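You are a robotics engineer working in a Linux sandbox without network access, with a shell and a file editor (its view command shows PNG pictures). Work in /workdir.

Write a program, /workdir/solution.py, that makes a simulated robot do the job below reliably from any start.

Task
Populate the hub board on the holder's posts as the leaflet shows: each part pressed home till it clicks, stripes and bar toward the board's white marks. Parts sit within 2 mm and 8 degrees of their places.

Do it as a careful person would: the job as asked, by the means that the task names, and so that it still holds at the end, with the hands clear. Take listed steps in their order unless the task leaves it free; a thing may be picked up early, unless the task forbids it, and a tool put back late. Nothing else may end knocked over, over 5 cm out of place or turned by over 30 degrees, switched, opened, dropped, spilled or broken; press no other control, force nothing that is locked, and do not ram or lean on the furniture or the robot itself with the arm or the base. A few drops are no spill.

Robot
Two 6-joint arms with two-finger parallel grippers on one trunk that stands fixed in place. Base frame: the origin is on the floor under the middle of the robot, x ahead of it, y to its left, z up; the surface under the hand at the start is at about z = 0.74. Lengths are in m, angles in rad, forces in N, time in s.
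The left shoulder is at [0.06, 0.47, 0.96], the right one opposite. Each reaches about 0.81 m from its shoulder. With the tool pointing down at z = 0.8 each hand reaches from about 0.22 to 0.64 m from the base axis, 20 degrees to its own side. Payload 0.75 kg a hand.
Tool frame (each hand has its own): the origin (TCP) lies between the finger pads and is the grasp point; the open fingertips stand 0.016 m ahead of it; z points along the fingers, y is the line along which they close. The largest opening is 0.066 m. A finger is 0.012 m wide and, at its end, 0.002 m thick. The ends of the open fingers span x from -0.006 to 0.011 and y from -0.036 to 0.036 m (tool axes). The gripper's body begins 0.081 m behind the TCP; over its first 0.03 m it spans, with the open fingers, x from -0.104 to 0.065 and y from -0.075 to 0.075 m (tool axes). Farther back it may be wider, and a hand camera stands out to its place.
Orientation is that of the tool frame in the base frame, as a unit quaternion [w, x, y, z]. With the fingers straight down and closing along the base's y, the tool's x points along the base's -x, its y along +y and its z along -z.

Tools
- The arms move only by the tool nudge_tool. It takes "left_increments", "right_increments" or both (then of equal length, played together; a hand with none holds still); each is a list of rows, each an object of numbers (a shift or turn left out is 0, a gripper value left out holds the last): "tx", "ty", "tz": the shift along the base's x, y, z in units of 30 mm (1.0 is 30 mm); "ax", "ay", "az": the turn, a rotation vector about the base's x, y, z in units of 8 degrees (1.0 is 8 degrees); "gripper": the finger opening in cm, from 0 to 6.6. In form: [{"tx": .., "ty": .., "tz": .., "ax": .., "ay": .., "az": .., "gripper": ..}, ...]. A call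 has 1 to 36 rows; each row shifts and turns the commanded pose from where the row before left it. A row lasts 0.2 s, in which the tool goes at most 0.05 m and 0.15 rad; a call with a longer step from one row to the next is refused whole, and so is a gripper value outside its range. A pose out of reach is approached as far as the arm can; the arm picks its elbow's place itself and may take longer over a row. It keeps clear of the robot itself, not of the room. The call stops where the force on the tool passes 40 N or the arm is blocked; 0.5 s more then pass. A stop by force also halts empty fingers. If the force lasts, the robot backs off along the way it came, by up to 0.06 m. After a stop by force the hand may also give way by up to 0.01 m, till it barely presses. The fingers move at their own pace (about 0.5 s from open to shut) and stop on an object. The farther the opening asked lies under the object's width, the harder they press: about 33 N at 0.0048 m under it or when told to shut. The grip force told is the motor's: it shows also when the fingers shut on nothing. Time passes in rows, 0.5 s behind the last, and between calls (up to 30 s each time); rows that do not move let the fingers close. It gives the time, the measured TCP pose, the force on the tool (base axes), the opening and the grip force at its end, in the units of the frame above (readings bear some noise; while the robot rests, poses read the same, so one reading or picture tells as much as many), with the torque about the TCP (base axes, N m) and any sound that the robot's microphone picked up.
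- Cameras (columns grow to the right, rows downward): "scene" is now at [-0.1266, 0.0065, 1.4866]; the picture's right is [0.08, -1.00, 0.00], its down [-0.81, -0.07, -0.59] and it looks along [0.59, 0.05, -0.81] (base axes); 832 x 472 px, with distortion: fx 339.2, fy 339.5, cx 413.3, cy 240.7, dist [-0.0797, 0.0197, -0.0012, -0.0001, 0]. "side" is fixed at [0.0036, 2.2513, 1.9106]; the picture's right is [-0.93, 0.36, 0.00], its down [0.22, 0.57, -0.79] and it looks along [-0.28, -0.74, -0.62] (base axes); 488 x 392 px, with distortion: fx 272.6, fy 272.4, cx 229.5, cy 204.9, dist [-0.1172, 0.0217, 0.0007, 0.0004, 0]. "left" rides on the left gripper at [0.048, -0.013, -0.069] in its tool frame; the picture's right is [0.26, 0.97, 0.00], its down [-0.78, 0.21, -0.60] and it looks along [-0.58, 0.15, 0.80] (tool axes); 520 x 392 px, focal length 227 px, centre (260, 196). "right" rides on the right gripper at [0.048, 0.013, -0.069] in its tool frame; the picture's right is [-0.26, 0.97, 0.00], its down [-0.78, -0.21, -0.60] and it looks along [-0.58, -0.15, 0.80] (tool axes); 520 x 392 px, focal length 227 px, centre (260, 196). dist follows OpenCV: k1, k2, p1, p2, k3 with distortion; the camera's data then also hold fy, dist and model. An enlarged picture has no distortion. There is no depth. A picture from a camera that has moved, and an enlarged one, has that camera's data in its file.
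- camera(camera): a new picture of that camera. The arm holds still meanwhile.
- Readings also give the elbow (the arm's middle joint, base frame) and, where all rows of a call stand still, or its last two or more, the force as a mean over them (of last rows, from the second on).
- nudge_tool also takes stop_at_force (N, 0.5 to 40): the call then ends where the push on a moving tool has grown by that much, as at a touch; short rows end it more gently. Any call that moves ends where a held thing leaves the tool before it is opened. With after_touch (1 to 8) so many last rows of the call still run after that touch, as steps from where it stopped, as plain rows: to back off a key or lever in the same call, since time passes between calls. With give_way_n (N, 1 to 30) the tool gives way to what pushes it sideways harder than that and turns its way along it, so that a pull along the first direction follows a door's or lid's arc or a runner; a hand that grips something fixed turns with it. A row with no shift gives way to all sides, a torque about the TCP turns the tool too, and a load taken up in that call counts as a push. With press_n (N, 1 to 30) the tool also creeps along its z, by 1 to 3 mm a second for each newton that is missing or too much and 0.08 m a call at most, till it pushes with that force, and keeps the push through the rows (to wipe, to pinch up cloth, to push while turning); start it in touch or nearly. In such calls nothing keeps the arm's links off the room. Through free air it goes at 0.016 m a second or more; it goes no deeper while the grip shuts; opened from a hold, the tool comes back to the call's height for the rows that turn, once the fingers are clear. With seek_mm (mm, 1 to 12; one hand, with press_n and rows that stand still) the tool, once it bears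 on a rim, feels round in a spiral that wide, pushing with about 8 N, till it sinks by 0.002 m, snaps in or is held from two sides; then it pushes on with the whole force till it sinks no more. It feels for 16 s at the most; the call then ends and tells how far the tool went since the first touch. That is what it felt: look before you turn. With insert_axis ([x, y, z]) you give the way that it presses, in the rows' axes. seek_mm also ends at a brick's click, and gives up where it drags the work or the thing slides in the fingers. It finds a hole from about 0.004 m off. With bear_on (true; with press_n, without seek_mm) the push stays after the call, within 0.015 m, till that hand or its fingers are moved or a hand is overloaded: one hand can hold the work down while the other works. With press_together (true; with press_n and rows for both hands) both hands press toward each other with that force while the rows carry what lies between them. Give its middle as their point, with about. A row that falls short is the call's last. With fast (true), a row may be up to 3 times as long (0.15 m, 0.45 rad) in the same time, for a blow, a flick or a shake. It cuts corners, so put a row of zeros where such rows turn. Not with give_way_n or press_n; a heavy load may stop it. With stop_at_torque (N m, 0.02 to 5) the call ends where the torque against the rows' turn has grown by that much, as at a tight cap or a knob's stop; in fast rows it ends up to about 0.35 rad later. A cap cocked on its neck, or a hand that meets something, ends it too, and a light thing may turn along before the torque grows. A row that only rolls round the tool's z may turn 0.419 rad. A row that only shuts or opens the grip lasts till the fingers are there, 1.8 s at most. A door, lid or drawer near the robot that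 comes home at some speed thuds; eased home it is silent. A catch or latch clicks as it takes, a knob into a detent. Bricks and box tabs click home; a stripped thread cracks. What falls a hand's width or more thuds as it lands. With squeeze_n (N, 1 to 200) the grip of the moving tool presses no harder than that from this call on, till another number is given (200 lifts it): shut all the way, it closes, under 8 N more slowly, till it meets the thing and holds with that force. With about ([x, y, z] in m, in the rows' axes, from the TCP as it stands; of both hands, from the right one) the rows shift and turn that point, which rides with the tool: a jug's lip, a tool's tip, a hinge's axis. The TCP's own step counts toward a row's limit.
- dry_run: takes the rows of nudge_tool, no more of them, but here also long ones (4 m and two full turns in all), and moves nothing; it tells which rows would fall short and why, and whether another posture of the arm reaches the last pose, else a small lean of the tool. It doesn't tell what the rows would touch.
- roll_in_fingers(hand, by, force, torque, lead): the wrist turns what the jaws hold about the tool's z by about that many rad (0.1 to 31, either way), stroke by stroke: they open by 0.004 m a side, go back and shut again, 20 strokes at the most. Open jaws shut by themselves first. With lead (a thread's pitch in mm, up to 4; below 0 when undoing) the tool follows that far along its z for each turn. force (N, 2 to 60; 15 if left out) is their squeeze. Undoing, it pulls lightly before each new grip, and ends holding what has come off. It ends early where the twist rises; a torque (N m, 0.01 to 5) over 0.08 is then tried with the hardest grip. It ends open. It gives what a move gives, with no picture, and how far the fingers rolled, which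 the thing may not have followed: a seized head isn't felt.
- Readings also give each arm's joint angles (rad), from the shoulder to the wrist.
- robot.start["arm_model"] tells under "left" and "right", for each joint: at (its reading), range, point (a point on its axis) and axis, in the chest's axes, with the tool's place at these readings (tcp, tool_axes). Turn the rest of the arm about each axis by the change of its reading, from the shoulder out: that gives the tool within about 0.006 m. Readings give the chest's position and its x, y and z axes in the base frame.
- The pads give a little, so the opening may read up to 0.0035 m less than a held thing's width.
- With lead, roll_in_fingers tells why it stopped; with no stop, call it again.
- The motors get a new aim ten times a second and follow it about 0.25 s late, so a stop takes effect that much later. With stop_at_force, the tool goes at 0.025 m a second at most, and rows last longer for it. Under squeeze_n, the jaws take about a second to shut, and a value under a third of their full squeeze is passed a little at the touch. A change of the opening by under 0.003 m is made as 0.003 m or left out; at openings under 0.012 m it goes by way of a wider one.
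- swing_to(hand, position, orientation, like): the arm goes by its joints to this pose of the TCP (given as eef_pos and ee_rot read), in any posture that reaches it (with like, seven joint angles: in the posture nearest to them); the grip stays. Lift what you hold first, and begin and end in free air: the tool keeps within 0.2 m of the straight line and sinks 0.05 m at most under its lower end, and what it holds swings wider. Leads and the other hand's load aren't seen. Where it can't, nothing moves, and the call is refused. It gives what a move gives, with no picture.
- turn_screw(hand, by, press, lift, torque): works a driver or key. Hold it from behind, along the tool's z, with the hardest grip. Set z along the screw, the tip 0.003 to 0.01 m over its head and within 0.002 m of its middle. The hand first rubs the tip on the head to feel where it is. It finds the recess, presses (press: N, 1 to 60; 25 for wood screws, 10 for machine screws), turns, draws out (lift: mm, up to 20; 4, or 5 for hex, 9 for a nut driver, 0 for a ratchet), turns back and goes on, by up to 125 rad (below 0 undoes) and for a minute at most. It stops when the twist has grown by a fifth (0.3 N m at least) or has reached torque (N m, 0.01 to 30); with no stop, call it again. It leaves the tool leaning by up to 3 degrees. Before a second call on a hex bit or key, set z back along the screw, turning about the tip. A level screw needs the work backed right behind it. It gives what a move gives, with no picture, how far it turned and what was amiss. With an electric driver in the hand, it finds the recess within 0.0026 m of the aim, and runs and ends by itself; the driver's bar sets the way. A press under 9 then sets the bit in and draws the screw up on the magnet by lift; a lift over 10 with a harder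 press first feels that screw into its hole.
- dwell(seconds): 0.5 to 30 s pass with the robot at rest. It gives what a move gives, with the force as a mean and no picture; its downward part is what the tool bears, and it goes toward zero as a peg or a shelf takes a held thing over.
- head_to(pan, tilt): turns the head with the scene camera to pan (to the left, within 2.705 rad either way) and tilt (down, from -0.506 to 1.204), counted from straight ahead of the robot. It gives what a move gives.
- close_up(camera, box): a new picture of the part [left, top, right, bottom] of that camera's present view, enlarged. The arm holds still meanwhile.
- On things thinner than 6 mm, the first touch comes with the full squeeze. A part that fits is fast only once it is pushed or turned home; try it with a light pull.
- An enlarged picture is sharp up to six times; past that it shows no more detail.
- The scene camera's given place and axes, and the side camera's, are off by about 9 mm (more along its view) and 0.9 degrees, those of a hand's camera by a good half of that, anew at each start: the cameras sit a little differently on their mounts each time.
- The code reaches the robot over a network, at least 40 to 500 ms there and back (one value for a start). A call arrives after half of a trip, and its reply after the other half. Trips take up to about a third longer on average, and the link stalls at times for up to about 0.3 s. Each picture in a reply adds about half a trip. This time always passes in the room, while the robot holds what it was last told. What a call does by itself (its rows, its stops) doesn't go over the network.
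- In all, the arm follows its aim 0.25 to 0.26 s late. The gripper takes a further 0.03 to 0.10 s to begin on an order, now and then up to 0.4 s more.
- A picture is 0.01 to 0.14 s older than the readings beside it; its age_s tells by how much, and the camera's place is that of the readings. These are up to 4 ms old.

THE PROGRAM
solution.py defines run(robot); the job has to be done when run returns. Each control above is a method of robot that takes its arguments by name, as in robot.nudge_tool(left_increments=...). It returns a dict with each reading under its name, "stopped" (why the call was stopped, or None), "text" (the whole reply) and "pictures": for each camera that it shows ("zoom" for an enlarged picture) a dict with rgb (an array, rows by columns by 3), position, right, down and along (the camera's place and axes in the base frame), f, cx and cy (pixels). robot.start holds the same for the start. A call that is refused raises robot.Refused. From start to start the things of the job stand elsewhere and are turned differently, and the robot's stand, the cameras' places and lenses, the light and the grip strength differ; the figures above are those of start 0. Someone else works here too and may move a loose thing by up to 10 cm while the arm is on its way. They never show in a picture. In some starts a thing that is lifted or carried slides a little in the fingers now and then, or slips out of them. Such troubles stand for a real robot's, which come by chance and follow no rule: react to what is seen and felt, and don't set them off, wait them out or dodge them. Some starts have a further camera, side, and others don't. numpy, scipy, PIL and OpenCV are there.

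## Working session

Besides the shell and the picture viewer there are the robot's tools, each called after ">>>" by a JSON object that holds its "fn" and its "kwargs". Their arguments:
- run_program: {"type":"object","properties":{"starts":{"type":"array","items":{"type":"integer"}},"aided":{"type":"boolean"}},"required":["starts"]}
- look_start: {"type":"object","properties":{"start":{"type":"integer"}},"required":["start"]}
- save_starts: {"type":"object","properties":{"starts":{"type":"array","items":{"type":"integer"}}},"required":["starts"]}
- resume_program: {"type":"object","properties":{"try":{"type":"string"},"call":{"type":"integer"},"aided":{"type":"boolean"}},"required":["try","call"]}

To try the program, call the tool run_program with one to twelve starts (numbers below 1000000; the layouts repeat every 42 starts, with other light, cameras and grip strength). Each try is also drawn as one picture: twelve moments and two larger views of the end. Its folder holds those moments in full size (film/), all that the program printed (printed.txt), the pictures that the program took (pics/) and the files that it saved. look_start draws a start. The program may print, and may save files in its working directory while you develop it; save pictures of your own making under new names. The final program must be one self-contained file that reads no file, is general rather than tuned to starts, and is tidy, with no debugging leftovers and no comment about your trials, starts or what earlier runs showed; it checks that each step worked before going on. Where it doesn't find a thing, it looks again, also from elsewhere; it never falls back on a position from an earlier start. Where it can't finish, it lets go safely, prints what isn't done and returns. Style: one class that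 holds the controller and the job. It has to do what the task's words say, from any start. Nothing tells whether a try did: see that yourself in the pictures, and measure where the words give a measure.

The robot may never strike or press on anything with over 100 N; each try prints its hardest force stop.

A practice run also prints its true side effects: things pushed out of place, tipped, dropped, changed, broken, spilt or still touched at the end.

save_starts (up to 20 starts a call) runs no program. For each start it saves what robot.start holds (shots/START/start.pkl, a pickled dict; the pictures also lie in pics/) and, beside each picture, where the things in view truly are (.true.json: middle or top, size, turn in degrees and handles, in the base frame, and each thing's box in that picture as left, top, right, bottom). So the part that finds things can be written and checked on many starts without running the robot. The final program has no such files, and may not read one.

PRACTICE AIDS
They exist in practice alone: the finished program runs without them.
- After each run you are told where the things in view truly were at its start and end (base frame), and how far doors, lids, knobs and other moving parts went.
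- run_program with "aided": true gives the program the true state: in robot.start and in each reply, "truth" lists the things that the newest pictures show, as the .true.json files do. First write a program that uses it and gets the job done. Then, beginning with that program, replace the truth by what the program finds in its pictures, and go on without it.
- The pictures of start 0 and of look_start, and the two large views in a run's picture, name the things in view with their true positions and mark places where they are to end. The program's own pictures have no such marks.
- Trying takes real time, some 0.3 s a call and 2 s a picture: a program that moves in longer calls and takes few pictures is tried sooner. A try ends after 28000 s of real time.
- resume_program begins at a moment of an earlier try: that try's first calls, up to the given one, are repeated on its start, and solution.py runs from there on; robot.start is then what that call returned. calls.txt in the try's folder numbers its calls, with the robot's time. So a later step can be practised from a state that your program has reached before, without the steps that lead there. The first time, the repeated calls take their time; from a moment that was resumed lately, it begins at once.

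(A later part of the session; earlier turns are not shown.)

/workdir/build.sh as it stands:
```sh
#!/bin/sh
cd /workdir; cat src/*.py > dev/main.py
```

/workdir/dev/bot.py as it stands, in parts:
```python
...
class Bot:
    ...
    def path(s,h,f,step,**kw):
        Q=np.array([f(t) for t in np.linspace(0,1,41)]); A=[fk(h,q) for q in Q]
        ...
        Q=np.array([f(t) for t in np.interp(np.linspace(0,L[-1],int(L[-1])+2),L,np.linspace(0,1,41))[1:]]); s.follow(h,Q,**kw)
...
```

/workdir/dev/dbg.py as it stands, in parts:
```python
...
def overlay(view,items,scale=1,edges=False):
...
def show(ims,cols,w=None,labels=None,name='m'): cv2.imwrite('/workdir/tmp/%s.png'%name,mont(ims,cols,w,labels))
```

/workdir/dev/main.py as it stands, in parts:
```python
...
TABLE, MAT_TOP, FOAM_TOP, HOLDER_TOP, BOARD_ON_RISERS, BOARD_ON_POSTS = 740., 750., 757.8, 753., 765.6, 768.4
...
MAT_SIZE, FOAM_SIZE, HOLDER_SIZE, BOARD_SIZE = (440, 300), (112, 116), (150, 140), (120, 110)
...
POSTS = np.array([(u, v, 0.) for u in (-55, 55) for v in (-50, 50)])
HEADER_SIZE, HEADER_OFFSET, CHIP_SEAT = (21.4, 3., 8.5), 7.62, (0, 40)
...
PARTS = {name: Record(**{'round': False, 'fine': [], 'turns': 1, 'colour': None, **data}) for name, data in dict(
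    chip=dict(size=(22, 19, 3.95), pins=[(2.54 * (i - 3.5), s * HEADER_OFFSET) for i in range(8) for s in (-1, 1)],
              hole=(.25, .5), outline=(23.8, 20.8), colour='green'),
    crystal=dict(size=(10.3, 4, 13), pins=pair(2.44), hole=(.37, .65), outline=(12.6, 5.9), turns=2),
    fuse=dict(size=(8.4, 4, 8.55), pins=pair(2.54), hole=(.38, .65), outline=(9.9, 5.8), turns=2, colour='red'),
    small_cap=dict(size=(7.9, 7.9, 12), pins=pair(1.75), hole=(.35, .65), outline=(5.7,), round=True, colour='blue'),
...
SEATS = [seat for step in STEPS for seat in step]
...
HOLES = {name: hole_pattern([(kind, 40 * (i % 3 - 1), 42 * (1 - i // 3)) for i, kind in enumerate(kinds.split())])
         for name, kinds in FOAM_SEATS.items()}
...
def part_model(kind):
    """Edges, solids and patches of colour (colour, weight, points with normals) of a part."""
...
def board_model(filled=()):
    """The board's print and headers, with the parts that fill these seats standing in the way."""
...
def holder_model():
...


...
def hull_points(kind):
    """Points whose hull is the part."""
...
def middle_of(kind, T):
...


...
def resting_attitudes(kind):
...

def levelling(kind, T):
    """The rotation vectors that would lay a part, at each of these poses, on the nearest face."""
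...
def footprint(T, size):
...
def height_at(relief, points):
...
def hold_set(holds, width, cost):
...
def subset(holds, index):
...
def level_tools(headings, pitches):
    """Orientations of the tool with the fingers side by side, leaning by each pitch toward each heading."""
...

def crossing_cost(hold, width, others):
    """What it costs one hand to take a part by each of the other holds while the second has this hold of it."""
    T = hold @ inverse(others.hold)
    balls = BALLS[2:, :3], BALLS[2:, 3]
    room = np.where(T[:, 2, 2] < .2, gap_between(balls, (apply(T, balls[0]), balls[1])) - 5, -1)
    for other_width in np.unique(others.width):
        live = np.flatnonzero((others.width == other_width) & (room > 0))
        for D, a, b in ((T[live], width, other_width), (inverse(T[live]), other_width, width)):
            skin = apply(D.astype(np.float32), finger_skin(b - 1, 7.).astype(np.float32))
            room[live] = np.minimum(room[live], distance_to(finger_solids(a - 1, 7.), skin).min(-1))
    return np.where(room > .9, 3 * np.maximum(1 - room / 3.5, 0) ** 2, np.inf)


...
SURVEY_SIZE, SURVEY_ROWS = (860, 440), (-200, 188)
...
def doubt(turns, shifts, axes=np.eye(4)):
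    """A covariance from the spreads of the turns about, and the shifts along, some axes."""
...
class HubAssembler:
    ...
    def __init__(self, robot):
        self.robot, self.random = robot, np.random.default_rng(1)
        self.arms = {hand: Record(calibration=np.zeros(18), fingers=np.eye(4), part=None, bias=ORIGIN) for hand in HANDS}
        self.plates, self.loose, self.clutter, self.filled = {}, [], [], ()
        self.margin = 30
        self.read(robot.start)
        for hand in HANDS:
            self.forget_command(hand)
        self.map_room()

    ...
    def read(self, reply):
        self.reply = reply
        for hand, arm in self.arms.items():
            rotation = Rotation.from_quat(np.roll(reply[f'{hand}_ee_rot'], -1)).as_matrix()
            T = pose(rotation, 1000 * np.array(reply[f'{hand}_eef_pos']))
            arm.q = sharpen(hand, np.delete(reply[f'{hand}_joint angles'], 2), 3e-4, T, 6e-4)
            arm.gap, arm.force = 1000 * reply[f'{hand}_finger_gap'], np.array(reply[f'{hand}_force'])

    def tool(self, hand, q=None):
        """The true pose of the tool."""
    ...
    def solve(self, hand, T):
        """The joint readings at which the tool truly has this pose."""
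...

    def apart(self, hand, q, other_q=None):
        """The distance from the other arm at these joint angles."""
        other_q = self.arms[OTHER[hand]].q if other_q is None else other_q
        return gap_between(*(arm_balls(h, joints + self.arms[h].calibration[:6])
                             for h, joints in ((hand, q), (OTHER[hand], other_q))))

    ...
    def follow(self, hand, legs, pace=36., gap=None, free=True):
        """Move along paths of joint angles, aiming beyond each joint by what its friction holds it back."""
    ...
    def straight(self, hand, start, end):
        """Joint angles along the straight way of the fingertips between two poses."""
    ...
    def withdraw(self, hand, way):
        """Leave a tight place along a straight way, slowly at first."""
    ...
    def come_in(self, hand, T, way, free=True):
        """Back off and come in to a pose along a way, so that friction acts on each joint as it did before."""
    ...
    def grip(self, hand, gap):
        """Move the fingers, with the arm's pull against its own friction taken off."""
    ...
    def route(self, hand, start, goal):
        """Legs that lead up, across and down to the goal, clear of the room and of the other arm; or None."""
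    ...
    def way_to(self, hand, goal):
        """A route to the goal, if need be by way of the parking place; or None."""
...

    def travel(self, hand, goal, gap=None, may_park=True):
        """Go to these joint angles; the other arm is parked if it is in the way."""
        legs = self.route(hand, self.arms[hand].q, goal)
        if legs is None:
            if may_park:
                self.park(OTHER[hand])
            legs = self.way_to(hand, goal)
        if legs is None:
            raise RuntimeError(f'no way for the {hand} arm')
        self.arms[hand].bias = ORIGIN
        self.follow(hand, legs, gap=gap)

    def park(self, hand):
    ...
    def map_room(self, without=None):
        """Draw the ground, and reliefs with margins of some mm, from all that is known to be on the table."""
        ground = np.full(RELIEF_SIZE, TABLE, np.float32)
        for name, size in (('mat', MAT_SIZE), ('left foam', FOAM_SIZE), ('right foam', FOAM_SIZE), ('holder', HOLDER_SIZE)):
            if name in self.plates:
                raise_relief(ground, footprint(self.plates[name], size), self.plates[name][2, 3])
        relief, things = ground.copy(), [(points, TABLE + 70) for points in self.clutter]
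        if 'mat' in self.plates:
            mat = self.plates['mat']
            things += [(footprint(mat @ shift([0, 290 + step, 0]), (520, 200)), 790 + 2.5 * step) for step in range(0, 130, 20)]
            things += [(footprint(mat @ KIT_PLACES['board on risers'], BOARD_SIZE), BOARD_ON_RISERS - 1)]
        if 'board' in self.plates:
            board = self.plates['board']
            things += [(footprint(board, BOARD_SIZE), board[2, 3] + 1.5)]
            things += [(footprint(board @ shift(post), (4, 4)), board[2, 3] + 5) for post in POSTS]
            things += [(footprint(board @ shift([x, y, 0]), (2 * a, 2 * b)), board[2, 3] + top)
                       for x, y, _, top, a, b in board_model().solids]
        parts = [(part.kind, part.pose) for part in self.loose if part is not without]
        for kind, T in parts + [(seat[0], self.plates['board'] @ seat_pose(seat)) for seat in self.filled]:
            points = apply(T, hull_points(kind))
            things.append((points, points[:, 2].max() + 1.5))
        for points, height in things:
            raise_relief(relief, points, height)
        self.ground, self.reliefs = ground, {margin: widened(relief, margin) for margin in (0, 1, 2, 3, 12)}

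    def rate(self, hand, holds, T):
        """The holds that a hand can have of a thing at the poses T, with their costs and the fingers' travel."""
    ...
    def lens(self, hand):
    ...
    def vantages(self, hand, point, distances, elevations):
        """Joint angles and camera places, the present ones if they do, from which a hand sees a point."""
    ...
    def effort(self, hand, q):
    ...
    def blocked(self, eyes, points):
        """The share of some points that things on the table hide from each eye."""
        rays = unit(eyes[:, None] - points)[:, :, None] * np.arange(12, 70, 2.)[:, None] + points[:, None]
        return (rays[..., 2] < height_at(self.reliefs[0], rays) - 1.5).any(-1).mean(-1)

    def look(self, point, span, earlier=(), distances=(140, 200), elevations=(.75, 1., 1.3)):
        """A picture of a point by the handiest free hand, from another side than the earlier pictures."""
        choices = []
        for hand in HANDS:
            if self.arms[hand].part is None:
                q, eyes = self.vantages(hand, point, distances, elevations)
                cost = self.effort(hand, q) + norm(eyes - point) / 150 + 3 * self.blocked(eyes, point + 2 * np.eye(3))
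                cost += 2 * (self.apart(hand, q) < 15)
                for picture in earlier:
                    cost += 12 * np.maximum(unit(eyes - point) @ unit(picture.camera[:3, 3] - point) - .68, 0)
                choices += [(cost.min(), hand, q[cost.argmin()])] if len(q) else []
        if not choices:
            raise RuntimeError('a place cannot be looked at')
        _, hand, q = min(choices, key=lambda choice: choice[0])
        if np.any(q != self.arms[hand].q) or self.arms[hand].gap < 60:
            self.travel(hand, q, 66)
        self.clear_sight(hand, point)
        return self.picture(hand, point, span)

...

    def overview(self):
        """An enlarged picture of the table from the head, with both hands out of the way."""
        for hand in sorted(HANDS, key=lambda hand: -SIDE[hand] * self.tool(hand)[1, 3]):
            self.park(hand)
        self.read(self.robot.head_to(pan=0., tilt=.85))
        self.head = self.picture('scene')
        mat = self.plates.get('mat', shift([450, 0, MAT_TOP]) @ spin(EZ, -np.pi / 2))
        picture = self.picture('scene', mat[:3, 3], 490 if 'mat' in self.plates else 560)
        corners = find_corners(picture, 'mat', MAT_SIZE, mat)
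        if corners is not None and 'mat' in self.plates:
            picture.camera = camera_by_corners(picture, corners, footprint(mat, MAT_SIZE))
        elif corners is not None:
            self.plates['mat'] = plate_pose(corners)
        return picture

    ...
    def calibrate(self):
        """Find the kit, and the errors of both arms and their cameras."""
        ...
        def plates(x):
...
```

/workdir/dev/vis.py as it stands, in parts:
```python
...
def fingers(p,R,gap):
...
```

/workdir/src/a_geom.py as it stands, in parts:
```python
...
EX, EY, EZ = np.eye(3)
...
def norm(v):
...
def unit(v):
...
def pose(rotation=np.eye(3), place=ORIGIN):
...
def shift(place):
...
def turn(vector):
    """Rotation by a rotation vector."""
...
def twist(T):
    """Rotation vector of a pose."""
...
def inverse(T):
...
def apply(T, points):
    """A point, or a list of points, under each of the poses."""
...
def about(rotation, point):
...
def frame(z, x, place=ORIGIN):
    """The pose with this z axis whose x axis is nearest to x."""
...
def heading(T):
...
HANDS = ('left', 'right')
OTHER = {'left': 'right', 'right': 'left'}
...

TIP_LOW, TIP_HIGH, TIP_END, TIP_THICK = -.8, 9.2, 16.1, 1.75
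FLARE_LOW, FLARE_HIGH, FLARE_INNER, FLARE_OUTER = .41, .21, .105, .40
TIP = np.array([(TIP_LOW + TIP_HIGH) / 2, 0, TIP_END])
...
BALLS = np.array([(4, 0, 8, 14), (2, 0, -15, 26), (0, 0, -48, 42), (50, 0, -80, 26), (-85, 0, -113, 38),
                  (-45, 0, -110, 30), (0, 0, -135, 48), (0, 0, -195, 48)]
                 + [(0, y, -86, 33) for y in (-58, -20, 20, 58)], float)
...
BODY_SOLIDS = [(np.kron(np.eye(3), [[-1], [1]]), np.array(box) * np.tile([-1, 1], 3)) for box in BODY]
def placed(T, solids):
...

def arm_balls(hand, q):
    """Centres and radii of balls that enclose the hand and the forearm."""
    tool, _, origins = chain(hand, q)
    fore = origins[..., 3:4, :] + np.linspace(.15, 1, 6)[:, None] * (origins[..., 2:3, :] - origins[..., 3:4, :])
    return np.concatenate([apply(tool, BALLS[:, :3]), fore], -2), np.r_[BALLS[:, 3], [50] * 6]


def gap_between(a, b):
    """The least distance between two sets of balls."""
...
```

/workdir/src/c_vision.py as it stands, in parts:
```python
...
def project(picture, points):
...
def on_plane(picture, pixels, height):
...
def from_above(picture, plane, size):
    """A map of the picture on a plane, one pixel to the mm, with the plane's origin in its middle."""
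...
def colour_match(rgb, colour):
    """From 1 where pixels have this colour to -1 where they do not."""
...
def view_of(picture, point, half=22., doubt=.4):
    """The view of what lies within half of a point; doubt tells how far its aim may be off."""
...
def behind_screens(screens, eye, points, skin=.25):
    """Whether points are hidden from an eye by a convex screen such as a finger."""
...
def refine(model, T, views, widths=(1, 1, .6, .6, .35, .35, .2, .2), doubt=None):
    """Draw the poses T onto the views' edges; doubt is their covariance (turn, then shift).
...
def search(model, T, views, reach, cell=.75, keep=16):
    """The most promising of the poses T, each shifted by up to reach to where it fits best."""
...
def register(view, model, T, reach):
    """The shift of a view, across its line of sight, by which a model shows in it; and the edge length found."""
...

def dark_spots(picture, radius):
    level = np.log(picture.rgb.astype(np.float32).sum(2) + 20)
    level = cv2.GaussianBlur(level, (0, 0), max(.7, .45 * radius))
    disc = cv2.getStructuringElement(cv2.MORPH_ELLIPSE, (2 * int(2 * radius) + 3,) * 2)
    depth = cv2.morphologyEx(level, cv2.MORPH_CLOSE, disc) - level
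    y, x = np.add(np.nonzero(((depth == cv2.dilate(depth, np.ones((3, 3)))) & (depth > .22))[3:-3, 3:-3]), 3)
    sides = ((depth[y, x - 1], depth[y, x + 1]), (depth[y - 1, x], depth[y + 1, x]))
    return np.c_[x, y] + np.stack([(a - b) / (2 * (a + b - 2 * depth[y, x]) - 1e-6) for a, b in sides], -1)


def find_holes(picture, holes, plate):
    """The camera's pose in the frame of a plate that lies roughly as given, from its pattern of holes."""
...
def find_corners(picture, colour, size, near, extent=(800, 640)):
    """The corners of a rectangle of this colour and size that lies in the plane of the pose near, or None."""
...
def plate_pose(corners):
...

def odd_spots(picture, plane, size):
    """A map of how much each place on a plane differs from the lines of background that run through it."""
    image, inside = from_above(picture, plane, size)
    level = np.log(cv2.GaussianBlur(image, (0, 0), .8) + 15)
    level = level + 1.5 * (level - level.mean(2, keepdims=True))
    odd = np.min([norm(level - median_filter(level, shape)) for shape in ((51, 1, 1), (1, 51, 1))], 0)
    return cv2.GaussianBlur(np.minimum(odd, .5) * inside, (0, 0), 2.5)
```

```bash
cd /workdir && python - <<'E'
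import re
def sub(f,a,b):
    s=open(f).read(); assert s.count(a)==1,(f,a,s.count(a)); open(f,'w').write(s.replace(a,b))
sub('src/a_geom.py',"TIP_LOW, TIP_HIGH, TIP_END, TIP_THICK = -.8, 9.2,","TIP_LOW, TIP_HIGH, TIP_END, TIP_THICK = -1.9, 8.1,")
sub('src/a_geom.py','''def arm_balls(hand, q):
    """Centres and radii of balls that enclose the hand and the forearm."""''','''def arm_balls(hand, q, first=0):
    """Centres and radii of balls that enclose the hand and the forearm; the first three are the fingers."""''')
sub('src/a_geom.py',"return np.concatenate([apply(tool, BALLS[:, :3]), fore], -2), np.r_[BALLS[:, 3], [50] * 6]","return np.concatenate([apply(tool, BALLS[first:, :3]), fore], -2), np.r_[BALLS[first:, 3], [50] * 6]")
sub('src/c_vision.py','''def dark_spots(picture, radius):''','''def track(model, T, views, reach, doubt, normal=None):
    """The fit next to a pose, which first slides, in the plane with this normal, to where the first view shows it."""
    offset, ray = register(views[0], model, T, reach)[0], views[0].camera[:3, 2]
    if normal is not None:
        offset = offset - ray * (offset @ normal) / (ray @ normal)
    return refine(model, np.array([shift(offset) @ T, T]), views, doubt=doubt)[0]


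def dark_spots(picture, radius):''')
sub('src/c_vision.py','''def odd_spots(picture, plane, size):''','''def find_clutter(picture, mat, size):
    """The outlines of large things that lie on the table beside the mat."""
    image, inside = from_above(picture, mat, size)
    u, v = np.abs(np.meshgrid(*[np.arange(n) - n / 2 for n in size]))
    beside = (inside > 0) & (u > MAT_SIZE[0] / 2 + 8) & (v < 175)
    level = np.log(cv2.GaussianBlur(image, (0, 0), 2) + 15)
    level -= np.median(level[beside & (u < MAT_SIZE[0] / 2 + 70)], 0)
    mask = (beside & (np.ptp(level, axis=2) > .35)).astype(np.uint8)
    mask = cv2.morphologyEx(cv2.morphologyEx(mask, cv2.MORPH_OPEN, np.ones((7, 7))), cv2.MORPH_CLOSE, np.ones((5, 5)))
    contours = [c[:, 0] for c in cv2.findContours(mask, cv2.RETR_EXTERNAL, cv2.CHAIN_APPROX_SIMPLE)[0] if cv2.contourArea(c) > 1500]
    return [apply(mat, np.c_[c - np.array(size) / 2, 0 * c[:, 0]]) for c in contours]


def odd_spots(picture, plane, size):''')
sub('src/d_plan.py','''def crossing_cost(''','''def board_holds():
    """The holds across the board's two headers."""
    tools = level_tools((0, np.pi), np.radians(np.arange(-65, 66, 5)))
    places = np.r_[CHIP_SEAT, 2.6] + np.outer(np.abs(tools[:, 2, 0]) * (TIP_HIGH - TIP_LOW) / 2, EZ)
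    return hold_set(inverse(shift(places) @ tools @ shift(-TIP)), 2 * HEADER_OFFSET + HEADER_SIZE[1], 0.)


def crossing_cost(''')
f='src/e_job.py'
sub(f,'''    def apart(self, hand, q, other_q=None):
        """The distance from the other arm at these joint angles."""
        other_q = self.arms[OTHER[hand]].q if other_q is None else other_q
        return gap_between(*(arm_balls(h, joints + self.arms[h].calibration[:6])''','''    def apart(self, hand, q, other_q=None, first=0):
        """The distance from the other arm at these joint angles."""
        other_q = self.arms[OTHER[hand]].q if other_q is None else other_q
        return gap_between(*(arm_balls(h, joints + self.arms[h].calibration[:6], first)''')
sub(f,'''        self.reply = reply
''','''        self.reply = reply
        self.snaps += 'snap' in str(reply.get('heard'))
''')
sub(f,'''        self.plates, self.loose, self.clutter, self.filled = {}, [], [], ()
        self.margin = 30
''','''        self.plates, self.loose, self.clutter, self.blanks, self.filled = {}, [], [], [], ()
        self.margin, self.snaps = 30, 0
''')
sub(f,'''    def travel(self, hand, goal, gap=None, may_park=True):
        """Go to these joint angles; the other arm is parked if it is in the way."""
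        legs = self.route(hand, self.arms[hand].q, goal)
        if legs is None:
            if may_park:
''','''    def travel(self, hand, goal, gap=None):
        """Go to these joint angles; the other arm, if empty, is parked when it is in the way."""
        legs = self.route(hand, self.arms[hand].q, goal)
        if legs is None:
            if self.arms[OTHER[hand]].part is None:
''')
sub(f,'''        if 'board' in self.plates:
            board = self.plates['board']
            things += [(footprint(board, BOARD_SIZE), board[2, 3] + 1.5)]
            things += [(footprint(board @ shift(post), (4, 4)), board[2, 3] + 5) for post in POSTS]
            things += [(footprint(board @ shift([x, y, 0]), (2 * a, 2 * b)), board[2, 3] + top)
                       for x, y, _, top, a, b in board_model().solids]
''','''        if 'board' in self.plates:
            board = self.plates['board']
            things += [(footprint(board, BOARD_SIZE), board[2, 3])]
            things += [(footprint(self.plates['holder'] @ shift(post), (5, 5)), BOARD_ON_POSTS + 4) for post in POSTS]
            things += [(footprint(board @ shift([x, y, 0]), (2 * a, 2 * b)), board[2, 3] + top)
                       for x, y, _, top, a, b in board_model().solids if without != 'headers']
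''')
s=open(f).read()
a=s.index('    def look(self'); b=s.index('    def overview(self')
s=s[:a]+'''    def look(self, point, span, earlier=(), distances=(140, 200), elevations=(.75, 1., 1.3), marks=None):
        """A picture of a point by the handiest empty hand, from another side than the earlier pictures.

        The marks are places that should not be hidden.
        """
        choices, marks = [], point + 2 * np.eye(3) if marks is None else marks
        for hand in HANDS:
            if self.arms[hand].part is None:
                q, eyes = self.vantages(hand, point, distances, elevations)
                hidden, crowded = self.blocked(eyes, marks), self.apart(hand, q) < 15
                cost = self.effort(hand, q) + norm(eyes - point) / 150 + 2 * crowded
                if self.arms[OTHER[hand]].part is not None:
                    screens = self.screens([OTHER[hand]]) + placed(self.tool(OTHER[hand]), BODY_SOLIDS)
                    hidden |= np.transpose([behind_screens(screens, mark, eyes, -.5) for mark in marks])
                    cost[crowded] = np.inf
                for picture in earlier:
                    cost += 12 * np.maximum(unit(eyes - point) @ unit(picture.camera[:3, 3] - point) - .68, 0)
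                cost += 6 * hidden.mean(1)
                choices += [(cost[i], hand, q[i]) for i in np.argsort(cost)[:12] if cost[i] < np.inf]
        for _, hand, q in sorted(choices, key=lambda choice: choice[0]):
            arm, other = self.arms[hand], self.arms[OTHER[hand]]
            if np.any(q != arm.q) or arm.gap < 60:
                if other.part is not None and self.way_to(hand, q) is None:
                    continue
                self.travel(hand, q, 66)
            ray = np.linspace(self.lens(hand).camera[:3, 3], point, 12), np.linspace(0, 12, 12)
            if other.part is None and gap_between(arm_balls(OTHER[hand], other.q), ray) < 0:
                self.park(OTHER[hand])
            return self.picture(hand, point, span)
        raise RuntimeError('a place cannot be looked at')

'''+s[b:]
s=s.replace('''        """The share of some points that things on the table hide from each eye."""''','''        """Whether things on the table hide each of the points from each eye."""''').replace(".any(-1).mean(-1)",".any(-1)")
open(f,'w').write(s)
E
cat > src/f_find.py <<'E'

    # ------------------------------------------------------------ finding the parts

    def missing(self):
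        """The kinds of the parts that are neither on the board, nor in a hand, nor known to lie about."""
        known = self.loose + [arm.part for arm in self.arms.values() if arm.part is not None]
        return Counter(seat[0] for seat in SEATS if seat not in self.filled) - Counter(part.kind for part in known)

    def spots(self, picture, plane, size):
        """Places on the table, each with its strength, where a picture shows something that stands out."""
        odd = odd_spots(picture, plane, size)
        row, column = np.nonzero((odd == cv2.dilate(odd, np.ones((15, 15)))) & (odd > .06))
        points = apply(plane, np.c_[column - size[0] / 2, row - size[1] / 2, 0 * row])
        pixels, eye = project(picture, points), picture.camera[:3, 3]
        for _ in range(2):
            points = on_plane(picture, pixels, height_at(self.ground, points)[:, None] + 4)
        place = apply(inverse(self.plates['mat']), points)
        on_board = np.abs(apply(inverse(self.plates['board']), on_plane(picture, pixels, self.plates['board'][2, 3])))
        keep = ((place[:, 1] > SURVEY_ROWS[0]) & (place[:, 1] < SURVEY_ROWS[1]) & ~behind_screens(picture.screens, eye, points, -6)
                & (on_board[:, :2] > np.array(BOARD_SIZE) / 2 + 3).any(1) & (height_at(self.reliefs[3], points) < TABLE + 60))
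        return [Record(point=point, strength=strength) for point, strength in zip(points[keep], odd[row, column][keep])]

    def rested(self, kind, T):
        """The pose of a loose part, set level and on the ground where it nearly is."""
        tilt = levelling(kind, T)
        if norm(tilt) < .06:
            T = about(turn(tilt), middle_of(kind, T)) @ T
        points = apply(T, hull_points(kind))
        clearance = (points[:, 2] - height_at(self.ground, points)).min()
        return shift(-clearance * EZ * (abs(clearance) < 1.6)) @ T

    def examine(self, point, kinds):
        """The part of one of these kinds that lies at a point, or None."""
        pictures, best = [], None
        for count in (2, 3):
            while len(pictures) < count:
                pictures.append(self.look(point, 54, pictures))
            views = [view_of(picture, point, 25, .6) for picture in pictures]
            for kind in kinds:
                colour, model = PARTS[kind].colour, part_model(kind)
                if colour and max((colour_match(view.image.astype(float), colour) > 0).mean() for view in views) < .003:
                    continue
                T = resting_attitudes(kind)
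                if count == 3:
                    T = np.concatenate([T, pose(Rotation.random(1500, random_state=0).as_matrix())])
                fit = refine(model, search(model, shift(point - middle_of(kind, T)) @ T, views, 9), views)[0]
                if best is None or fit.score / count > best.score:
                    best = Record(kind=kind, pose=fit.pose, score=fit.score / count, share=fit.share, trouble=0)
            if best is None or best.share > .55 or best.share < .35:
                break
            point = middle_of(best.kind, best.pose)
        if best is None or best.share < .45:
            return None
        best.pose = self.rested(best.kind, best.pose)
        return best

    def examine_spots(self, spots, wanted):
        """Examine spots, the likeliest first, for as long as parts of the wanted kinds are missing."""
        last = self.plates['mat'][:3, 3]
        while self.missing().keys() & wanted:
            known = np.reshape([middle_of(part.kind, part.pose) for part in self.loose], (-1, 3))
            spots = [spot for spot in spots if (norm(known - spot.point) > 13).all()]
            if not spots:
                return
            blanks = np.reshape(self.blanks, (-1, 3))
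            spots.sort(key=lambda spot: min(spot.strength, .2) - norm(spot.point - last) / 8000
                       - .15 * (norm(blanks - spot.point) < 8).sum())
            last = spots.pop().point
            part = self.examine(last, list(PARTS))
            if part and self.missing()[part.kind] and (norm(known - middle_of(part.kind, part.pose)) > 7).all():
                self.loose.append(part)
                self.map_room()
            else:
                self.blanks.append(last)

    def survey(self, wanted, thorough=True):
        """Look for missing parts from the head, then, if thorough, all over the table with the hands."""
        picture, mat = self.overview(), self.plates['mat']
        self.clutter = find_clutter(picture, mat, (1100, 400))
        self.map_room()
        spots = self.spots(picture, mat @ shift(4 * EZ), SURVEY_SIZE)
        self.examine_spots([spot for spot in spots if spot.strength > .09], wanted)
        for u, v in product(range(-330, 331, 110), (-130, -20, 90, 170)) if thorough else ():
            if self.missing().keys() & wanted:
                place = mat @ shift([u, v, 4])
                picture = self.look(place[:3, 3], 170, distances=(210, 250), elevations=(1., 1.3))
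                self.examine_spots([spot for spot in self.spots(picture, place, (170, 170)) if spot.strength > .12], wanted)

    # ------------------------------------------------------------ the board

    def find_plate(self, name, colour, size):
        """Look from the head for a plate that is not where it was."""
        corners = find_corners(self.overview(), colour, size, self.plates[name])
        if corners is not None:
            self.plates[name] = plate_pose(corners)
            self.map_room()

    def sight_holder(self):
        pictures = []
        for _ in range(4):
            holder = self.plates['holder']
            pictures.append(self.look(holder[:3, 3], 210, pictures[-1:], (220, 260), (1., 1.3)))
            fit = track(holder_model(), holder, [view_of(pictures[-1], holder[:3, 3], 115, .01)], 14,
                        doubt([.001, .001, .05], [8, 8, .1]), EZ)
            if fit.share > .5:
                self.plates['holder'] = frame(EZ, fit.pose[:3, 0], np.r_[fit.pose[:2, 3], HOLDER_TOP])
                return self.plates['holder']
            self.find_plate('holder', 'black', HOLDER_SIZE)
        raise RuntimeError('the holder is not in sight')

    def sight_board(self, board):
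        """The pose of the empty board, from its holes; None if it is not near the given pose."""
        pictures, marks = [], apply(board, HOLES['board'][::6] + 2 * EZ)
        for _ in range(2):
            pictures.append(self.look(board[:3, 3], 160, pictures, (180, 230), marks=marks))
            found = find_holes(pictures[-1], HOLES['board'], board)
            if found:
                return pictures[-1].camera @ inverse(found.camera)
        return None

    def mount_board(self):
        """Take the board by its headers and lower it over the posts; true when it is seen to sit there."""
        board = self.sight_board(self.plates['board'])
        if board is None:
            self.find_plate('board', 'yellow', BOARD_SIZE)
            return False
        self.plates['board'] = board
        self.map_room()
        home = self.sight_holder() @ shift((BOARD_ON_POSTS - HOLDER_TOP) * EZ)
        if norm(apply(board, POSTS) - apply(home, POSTS)).max() < 2.6:
            self.plates['board'] = frame(EZ, board[:3, 0], np.r_[board[:2, 3], BOARD_ON_POSTS])
            self.map_room()
            return True
        self.map_room('headers')
        choices = [self.rate(hand, self.rate(hand, board_holds(), home), board) for hand in HANDS]
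        self.map_room()
        hand, holds = min(zip(HANDS, choices), key=lambda choice: choice[1].cost.min(initial=np.inf))
        if not len(holds.cost):
            raise RuntimeError('the board is out of reach')
        best, arm = subset(holds, holds.cost.argmin()), self.arms[hand]
        self.travel(hand, self.solve(hand, shift(35 * EZ) @ best.tool), 34)
        headers = apply(board, np.r_[CHIP_SEAT, 0])
        fit = track(board_model(), board, [view_of(self.picture(hand, headers, 80), headers, 40, .02)], 5,
                    doubt([.002, .002, .02], [3, 3, .2]), EZ)
        if fit.share < .25:
            return False
        self.close_on(hand, fit.pose @ inverse(best.hold), best.width, best.travel, -14 * EZ)
        arm.part = Record(kind='board', hold=inverse(self.tool(hand)) @ fit.pose)
        self.withdraw(hand, 28 * EZ)
        hover = shift(12 * EZ) @ home
        self.follow(hand, [self.straight(hand, self.tool(hand), shift(14 * EZ) @ hover @ inverse(arm.part.hold))], 15.)
        self.plates['board'] = hover
        self.map_room()
        for _ in range(2):
            self.settle(hand, hover @ inverse(arm.part.hold), -10 * EZ, 1.5)
            board = self.sight_board(self.tool(hand) @ arm.part.hold)
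            if board is not None:
                arm.part.hold = inverse(self.tool(hand)) @ board
        self.settle(hand, shift(7.5 * EZ) @ home @ inverse(arm.part.hold), -8 * EZ, .8)
        self.come_in(hand, shift(-1.5 * EZ) @ home @ inverse(arm.part.hold), -9 * EZ, free=False)
        self.plates['board'] = home
        self.let_go(hand, 9, 35 * EZ)
        self.park(hand)
        return False

    # ------------------------------------------------------------ gripping

    def close_on(self, hand, T, width, travel, way):
        """Bring the fingers round a thing of some width, along a way, and shut them on it."""
        arm = self.arms[hand]
        self.follow(hand, [self.straight(hand, self.tool(hand), shift(-1.6 * way) @ T)], 12., width + travel)
        self.settle(hand, shift(-way) @ T, .6 * way, 1.3)
        self.settle(hand, T, way, .9)
        self.grip(hand, 0)
        if not -3.2 < arm.gap - width < 1.5:
            self.let_go(hand, max(width + travel - arm.gap, 4), -3 * way)
            raise RuntimeError(f'the {hand} fingers missed')

    def let_go(self, hand, travel, way):
        arm = self.arms[hand]
        self.grip(hand, arm.gap + 1 + travel)
        arm.part = None
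        self.withdraw(hand, way)
E
./build.sh; cat > dev/wrap.py <<'E'
"""dev wrapper: logs calls/pictures, checkpoints"""
import sys,os,traceback; sys.path.insert(0,'/workdir/dev')
from dbg import *
import main
class Counted:
    def __init__(s,robot,n=0): s._r=robot; s.n=n; s.start=robot.start; s.Refused=robot.Refused; s.last=robot.start
    def __getattr__(s,k):
        f=getattr(s._r,k)
        def g(**kw):
            r=f(**kw); s.n+=1; s.last=r; return r
        return g
def fmt(T): return '%s h%.0f'%(np.round(T[:3,3],1),np.degrees(heading(T)))
class Dev(HubAssembler):
    def __init__(s,robot,ck=None):
        s.moves=[]; s.t0=time.time(); s.L=open('log.txt','w',buffering=1); s.depth=0; s.fits=[]; s.keep=True
        if ck:
            n,st=pickle.load(open(ck,'rb')); s.robot=Counted(robot,n); s.__dict__.update(st)
        else: super().__init__(Counted(robot))
        for name in('refine',):
            f=getattr(main,name); f=getattr(f,'orig',f)
            def g(model,T,views,*a,f=f,**k):
                r=f(model,T,views,*a,**k); s.fits.append((model,r[0],views)); s.fits=s.fits[-40:]; return r
            g.orig=f; setattr(main,name,g)
    def log(s,*a): print('%d t%.0f'%(s.robot.n,s.reply['t']),*a,file=s.L)
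    def picture(s,camera,point=None,span=None):
        p=super().picture(camera,point,span); p.hand=camera; p.n=s.robot.n; p.point=point; p.truth=s.robot.last.get('truth')
        if camera in HANDS: p.tool=s.tool(camera); p.gap=s.arms[camera].gap; p.tools={h:(s.tool(h),s.arms[h].gap,copy.deepcopy(s.arms[h].part)) for h in HANDS}
        if s.keep: pickle.dump(p,open('p%04d.pkl'%p.n,'wb'))
        return p
    def send(s,hand,aims=(),gap=None,rest=0):
        a=s.arms[hand]; q0=a.q.copy(); aim0=a.aim.copy()
        try: super().send(hand,aims,gap,rest)
        finally:
            s.moves.append(dict(n=s.robot.n,t=s.reply['t'],h=hand,q0=q0,aim0=aim0,aims=np.array(aims),q=a.q.copy(),F=a.force,gap=a.gap,tool=s.tool(hand)))
            for l in s.reply['text'].split('\n'):
                if not l.startswith(('t:','left_','right_','chest','head','left joints allow','right joints allow','stops so far')): s.log('TEXT',l[:300])
    def settle(s,hand,T,way,tol):
        n=len(s.moves)
        try: super().settle(hand,T,way,tol)
        finally: s.log('  settle',hand[0],tol,' '.join('%.1f,%.1f,%.1f'%tuple(apply(m['tool'],TIP)-apply(T,TIP)) for m in s.moves[n:]))
    def shot(s,tag,fit=None):
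        model,f,views=fit or s.fits[-1]
        cv2.imwrite('f%04d_%s.jpg'%(s.robot.n,tag),np.hstack([np.vstack([v.image[...,::-1],overlay(v,[(model,f.pose)])]) for v in views]))
    def examine(s,point,kinds):
        s.fits=[]; r=super().examine(point,kinds)
        best=sorted(s.fits,key=lambda f:-f[1].score/len(f[2]))
        name={id(part_model(k)):k for k in PARTS}
        s.log('examine',point.round(),r and (r.kind,middle_of(r.kind,r.pose).round(1),r.pose[2,:3].round(2)),' '.join('%s:%.0f/%.2f'%(name[id(m)],f.score/len(v),f.share) for m,f,v in best[:3]))
        if best: s.shot('ex',best[0])
        return r
    def sight_board(s,b): r=super().sight_board(b); s.log('board',r is not None and (fmt(r),r[2,:2].round(3))); return r
    def sight_holder(s): r=super().sight_holder(); s.log('holder',fmt(r),s.fits[-1][1].share); s.shot('holder'); return r
    def fit_fingers(s,h): super().fit_fingers(h); F=s.arms[h].fingers; s.log('fingers',h,apply(F,TIP)-TIP,twist(F),[round(f[1].share,2) for f in s.fits[-2:]]); s.shot('fing')
    def state(s): return {k:v for k,v in s.__dict__.items() if k not in('robot','L','moves','t0','fits','depth','keep')}
    def checkpoint(s,name):
        pickle.dump((s.robot.n,s.state()),open('ck_%04d_%s.pkl'%(s.robot.n,name),'wb')); pickle.dump(s.moves,open('moves.pkl','wb'))
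        s.log('CK',name,'real %.0f'%(time.time()-s.t0))
import copy
E
cat > solution.py <<'E'
import sys; sys.path.insert(0,'/workdir/dev')
from wrap import *
def run(robot):
    j=Dev(robot)
    try:
        j.calibrate(); j.checkpoint('cal')
        j.survey(set(PARTS),False); j.log(j.missing()); j.checkpoint('survey')
        for i in range(3):
            if j.mount_board(): break
        j.checkpoint('board')
    except Exception: j.log(traceback.format_exc()); j.checkpoint('err')
E
cat > tmp/t5.py <<'E'
import sys; sys.path.insert(0,'/workdir/dev')
from dbg import *
ims=[]
for d in ('034_start0','034_start24','034_start31','034_start7'):
    p=pickle.load(open(f'/workdir/runs/{d}/p0005.pkl','rb')); 
    import glob
    n,st=pickle.load(open(glob.glob(f'/workdir/runs/{d}/ck_*cal.pkl')[0],'rb')); mat=st['plates']['mat']
    p.screens=[]
    C=find_clutter(p,mat,(1100,400)); im=from_above(p,mat,(1100,400))[0].astype(np.uint8)[::-1,:,::-1].copy()
    for c in C:
        u=apply(inverse(mat),c)[:,:2]*[1,-1]+[550,200]; cv2.polylines(im,[u.astype(np.int32)],True,(0,0,255))
    ims.append(im)
show(ims,2,700)
E
python tmp/t5.py
```

```text
Traceback (most recent call last):
  File "/workdir/tmp/t5.py", line 7, in <module>
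    n,st=pickle.load(open(glob.glob(f'/workdir/runs/{d}/ck_*cal.pkl')[0],'rb')); mat=st['plates']['mat']
                          ~~~~~~~~~~~~~~~~~~~~~~~~~~~~~~~~~~~~~~~~~~~^^^
IndexError: list index out of range
```

View /workdir/tmp/m.png

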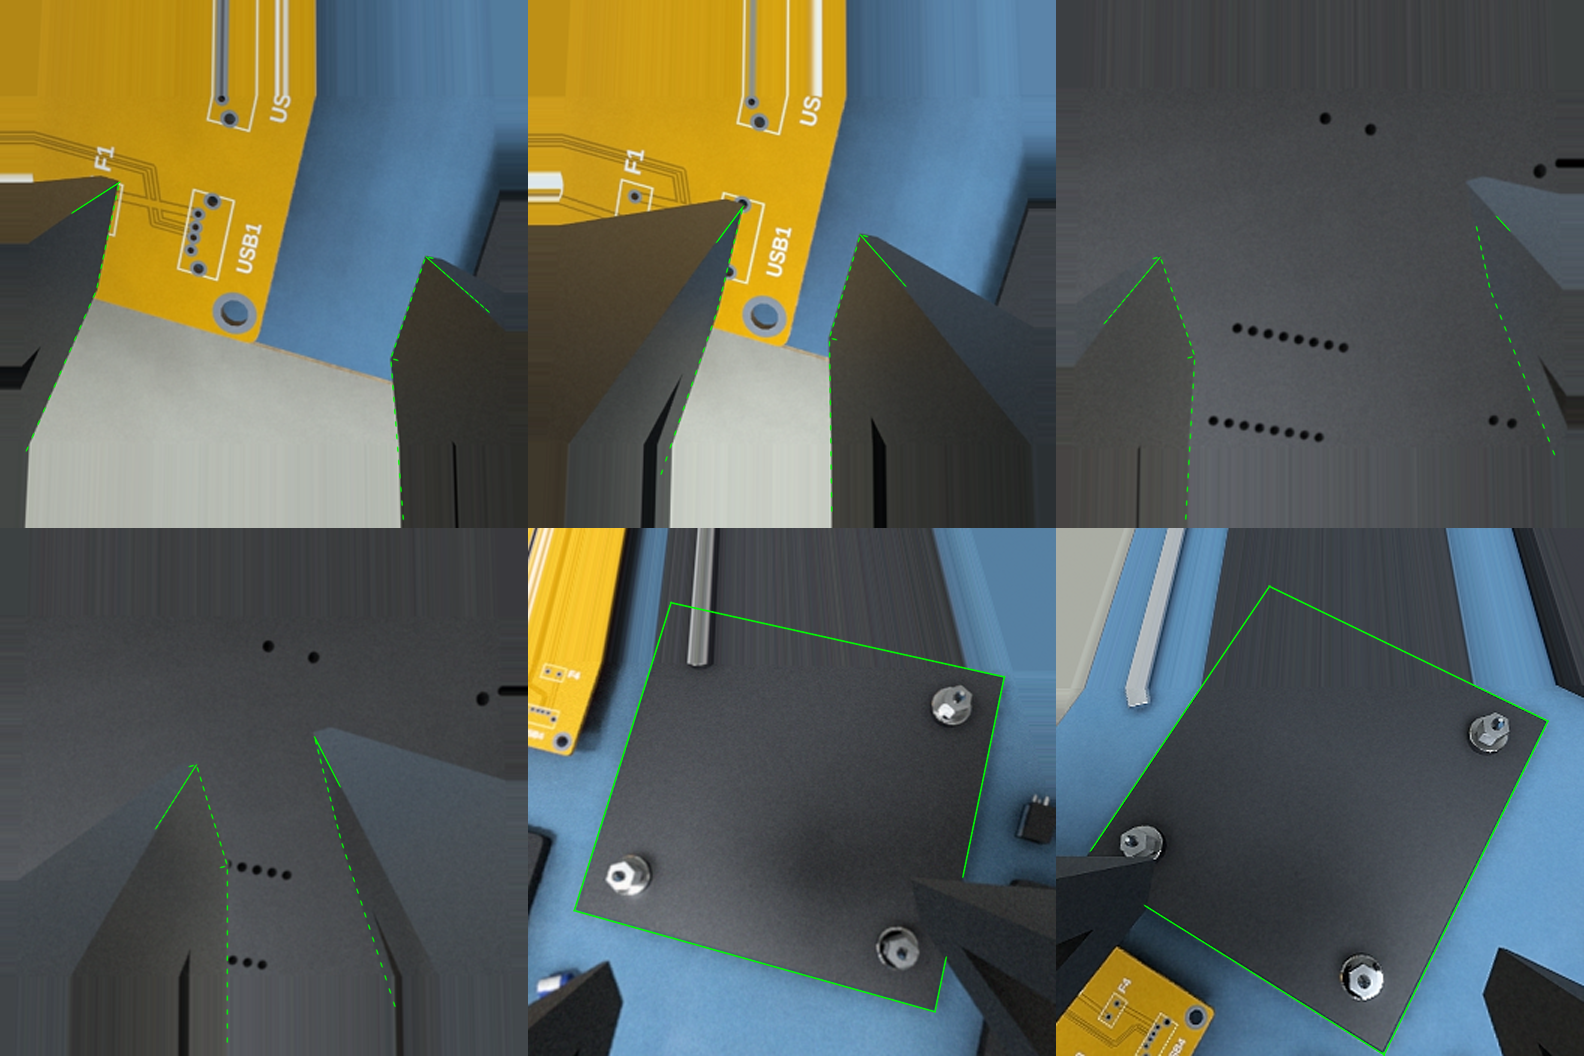

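>>> {"fn": "run_program", "kwargs": {"starts": [0,24,7,31], "aided": true}}

```text
start 0: the program ran to its end; ended at 402 s after 160 calls; force stops 0; side effects: none; picture: runs/036_start0/film.png
truly, at the start (base frame, m): large hub board middle [0.516, 0.145, 0.769], turned -90.0 degrees; upright usb socket middle [0.322, 0.211, 0.753], turned -118.0 degrees; small capacitor middle [0.329, -0.122, 0.754], turned 101.0 degrees; square usb socket middle [0.297, 0.115, 0.755], turned -147.0 degrees; box fuse middle [0.344, 0.031, 0.752], turned -138.0 degrees; small capacitor middle [0.536, -0.104, 0.754], turned -45.0 degrees; large capacitor middle [0.326, -0.052, 0.756], turned 38.0 degrees; upright usb socket middle [0.32, -0.006, 0.753], turned 173.0 degrees; tall crystal middle [0.322, -0.084, 0.752], turned -12.0 degrees; small capacitor middle [0.308, 0.068, 0.754], turned 59.0 degrees; upright usb socket middle [0.477, -0.134, 0.753], turned -34.0 degrees; power jack middle [0.358, 0.077, 0.755], turned 143.0 degrees; chip module middle [0.259, -0.167, 0.746], turned 103.0 degrees; small capacitor middle [0.52, -0.248, 0.744], turned -148.0 degrees; box fuse middle [0.441, 0.141, 0.752], turned -164.0 degrees; choke coil middle [0.549, -0.161, 0.756], turned 37.0 degrees
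truly, at the end (base frame, m): large hub board middle [0.516, 0.145, 0.769], turned -90.0 degrees; upright usb socket middle [0.322, 0.211, 0.753], turned -118.0 degrees; square usb socket middle [0.297, 0.115, 0.755], turned -147.0 degrees; box fuse middle [0.344, 0.031, 0.752], turned -138.0 degrees; small capacitor middle [0.536, -0.104, 0.754], turned -45.0 degrees; large capacitor middle [0.326, -0.052, 0.756], turned 38.0 degrees; upright usb socket middle [0.375, -0.021, 0.753], turned 172.0 degrees; small capacitor middle [0.308, 0.068, 0.754], turned 59.0 degrees; upright usb socket middle [0.477, -0.134, 0.753], turned -34.0 degrees; power jack middle [0.358, 0.077, 0.755], turned 143.0 degrees; chip module middle [0.259, -0.167, 0.746], turned 103.0 degrees; box fuse middle [0.441, 0.141, 0.752], turned -164.0 degrees; hub kit board middle [0.441, -0.005, 0.752], turned -90.0 degrees; board holder middle [0.471, -0.005, 0.761], turned -90.0 degrees; yellow towel middle [0.661, 0.381, 0.762], its own corners [[0.713, 0.492, 0.747], [0.617, 0.48, 0.741], [0.6, 0.423, 0.749], [0.739, 0.289, 0.741]], 20% lying open

start 24: the program ran to its end; ended at 414 s after 184 calls; force stops 0; side effects: none; picture: runs/036_start24/film.png
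truly, at the start (base frame, m): large hub board middle [0.566, 0.145, 0.769], turned -90.0 degrees; upright usb socket middle [0.352, 0.047, 0.753], turned 180.0 degrees; small capacitor middle [0.423, 0.065, 0.754], turned 26.0 degrees; square usb socket middle [0.387, -0.008, 0.755], turned -17.0 degrees; box fuse middle [0.332, -0.035, 0.742], turned -62.0 degrees; small capacitor middle [0.329, 0.145, 0.748], turned 179.0 degrees; large capacitor middle [0.651, 0.191, 0.746], turned -70.0 degrees; upright usb socket middle [0.33, 0.009, 0.746], turned -43.0 degrees; tall crystal middle [0.616, -0.006, 0.752], turned -137.0 degrees; small capacitor middle [0.355, -0.041, 0.754], turned -15.0 degrees; upright usb socket middle [0.61, -0.141, 0.753], turned 56.0 degrees; box fuse middle [0.38, -0.214, 0.752], turned 126.0 degrees; power jack middle [0.534, -0.103, 0.755], turned 11.0 degrees; chip module middle [0.375, -0.162, 0.756], turned -54.0 degrees; small capacitor middle [0.339, -0.253, 0.744], turned -156.0 degrees; box fuse middle [0.35, -0.093, 0.752], turned -159.0 degrees
truly, at the end (base frame, m): large hub board middle [0.566, 0.145, 0.769], turned -90.0 degrees; upright usb socket middle [0.352, 0.047, 0.753], turned 180.0 degrees; small capacitor middle [0.423, 0.065, 0.754], turned 26.0 degrees; box fuse middle [0.42, 0.182, 0.76], turned 36.0 degrees; square usb socket middle [0.387, -0.008, 0.755], turned -17.0 degrees; box fuse middle [0.332, -0.035, 0.742], turned -62.0 degrees; small capacitor middle [0.329, 0.145, 0.748], turned 179.0 degrees; large capacitor middle [0.651, 0.191, 0.746], turned -70.0 degrees; upright usb socket middle [0.33, 0.009, 0.746], turned -43.0 degrees; tall crystal middle [0.616, -0.006, 0.752], turned -137.0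 degrees; small capacitor middle [0.355, -0.041, 0.754], turned -15.0 degrees; upright usb socket middle [0.61, -0.141, 0.753], turned 56.0 degrees; power jack middle [0.534, -0.103, 0.755], turned 11.0 degrees; chip module middle [0.375, -0.162, 0.756], turned -54.0 degrees; box fuse middle [0.35, -0.093, 0.752], turned -159.0 degrees; choke coil middle [0.383, -0.124, 0.756], turned 9.0 degrees

start 7: the program ran to its end; ended at 813 s after 340 calls; force stops 0; side effects: none; picture: runs/036_start7/film.png
truly, at the start (base frame, m): large hub board middle [0.516, 0.045, 0.769], turned -90.0 degrees; upright usb socket middle [0.281, 0.069, 0.751], turned -3.0 degrees; small capacitor middle [0.34, -0.108, 0.754], turned -57.0 degrees; square usb socket middle [0.274, 0.046, 0.746], turned -96.0 degrees; box fuse middle [0.299, -0.115, 0.752], turned 26.0 degrees; small capacitor middle [0.324, -0.143, 0.754], turned 14.0 degrees; large capacitor middle [0.586, -0.115, 0.756], turned 6.0 degrees; upright usb socket middle [0.44, 0.09, 0.753], turned -77.0 degrees; small capacitor middle [0.359, -0.147, 0.754], turned -61.0 degrees; upright usb socket middle [0.487, -0.252, 0.753], turned -70.0 degrees; box fuse middle [0.485, -0.377, 0.742], turned -174.0 degrees; power jack middle [0.568, -0.07, 0.755], turned 105.0 degrees; chip module middle [0.325, -0.23, 0.756], turned -34.0 degrees; small capacitor middle [0.321, -0.381, 0.744], turned -4.0 degrees; box fuse middle [0.332, -0.066, 0.752], turned -117.0 degrees; choke coil middle [0.443, -0.255, 0.763], turned -90.0 degrees
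truly, at the end (base frame, m): large hub board middle [0.516, 0.045, 0.769], turned -90.0 degrees; upright usb socket middle [0.281, 0.069, 0.751], turned -3.0 degrees; small capacitor middle [0.34, -0.108, 0.754], turned -57.0 degrees; box fuse middle [0.412, 0.122, 0.744], turned 38.0 degrees; square usb socket middle [0.274, 0.046, 0.746], turned -96.0 degrees; box fuse middle [0.299, -0.115, 0.752], turned 26.0 degrees; small capacitor middle [0.334, -0.172, 0.754], turned 13.0 degrees; large capacitor middle [0.586, -0.115, 0.756], turned 6.0 degrees; upright usb socket middle [0.44, 0.09, 0.753], turned -77.0 degrees; tall crystal middle [0.604, -0.036, 0.742], turned -9.0 degrees; small capacitor middle [0.359, -0.147, 0.754], turned -61.0 degrees; upright usb socket middle [0.487, -0.252, 0.753], turned -70.0 degrees; box fuse middle [0.485, -0.377, 0.742], turned -174.0 degrees; power jack middle [0.568, -0.07, 0.755], turned 106.0 degrees; chip module middle [0.325, -0.23, 0.756], turned -34.0 degrees; small capacitor middle [0.321, -0.381, 0.744], turned -4.0 degrees

start 31: the program ran to its end; ended at 695 s after 317 calls; force stops 0; side effects: none; picture: runs/036_start31/film.png
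truly, at the start (base frame, m): large hub board middle [0.566, 0.245, 0.769], turned -90.0 degrees; upright usb socket middle [0.414, 0.157, 0.753], turned 66.0 degrees; small capacitor middle [0.39, 0.175, 0.754], turned 11.0 degrees; box fuse middle [0.391, 0.045, 0.752], turned -15.0 degrees; square usb socket middle [0.529, -0.005, 0.755], turned -54.0 degrees; box fuse middle [0.33, 0.214, 0.742], turned 146.0 degrees; small capacitor middle [0.432, 0.1, 0.754], turned -2.0 degrees; large capacitor middle [0.434, 0.179, 0.756], turned 5.0 degrees; upright usb socket middle [0.652, 0.257, 0.743], turned 30.0 degrees; tall crystal middle [0.492, 0.234, 0.752], turned 135.0 degrees; small capacitor middle [0.351, 0.168, 0.754], turned 146.0 degrees; upright usb socket middle [0.349, -0.037, 0.753], turned 89.0 degrees; box fuse middle [0.334, -0.129, 0.742], turned 90.0 degrees; power jack middle [0.383, 0.077, 0.755], turned 152.0 degrees; chip module middle [0.519, -0.04, 0.756], turned 86.0 degrees; small capacitor middle [0.555, -0.133, 0.744], turned -109.0 degrees
truly, at the end (base frame, m): large hub board middle [0.566, 0.245, 0.769], turned -90.0 degrees; upright usb socket middle [0.414, 0.157, 0.753], turned 66.0 degrees; small capacitor middle [0.39, 0.175, 0.754], turned 75.0 degrees; box fuse middle [0.391, 0.045, 0.752], turned -15.0 degrees; square usb socket middle [0.529, -0.005, 0.755], turned -54.0 degrees; box fuse middle [0.33, 0.214, 0.742], turned 146.0 degrees; small capacitor middle [0.432, 0.101, 0.754], turned 52.0 degrees; large capacitor middle [0.434, 0.18, 0.756], turned 88.0 degrees; upright usb socket middle [0.652, 0.257, 0.743], turned 30.0 degrees; tall crystal middle [0.492, 0.234, 0.752], turned 135.0 degrees; small capacitor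 middle [0.351, 0.169, 0.754], turned 80.0 degrees; upright usb socket middle [0.349, -0.037, 0.753], turned 89.0 degrees; box fuse middle [0.334, -0.129, 0.742], turned 90.0 degrees; power jack middle [0.383, 0.077, 0.755], turned 152.0 degrees; chip module middle [0.519, -0.04, 0.756], turned 86.0 degrees; small capacitor middle [0.555, -0.133, 0.744], turned -109.0 degrees
```

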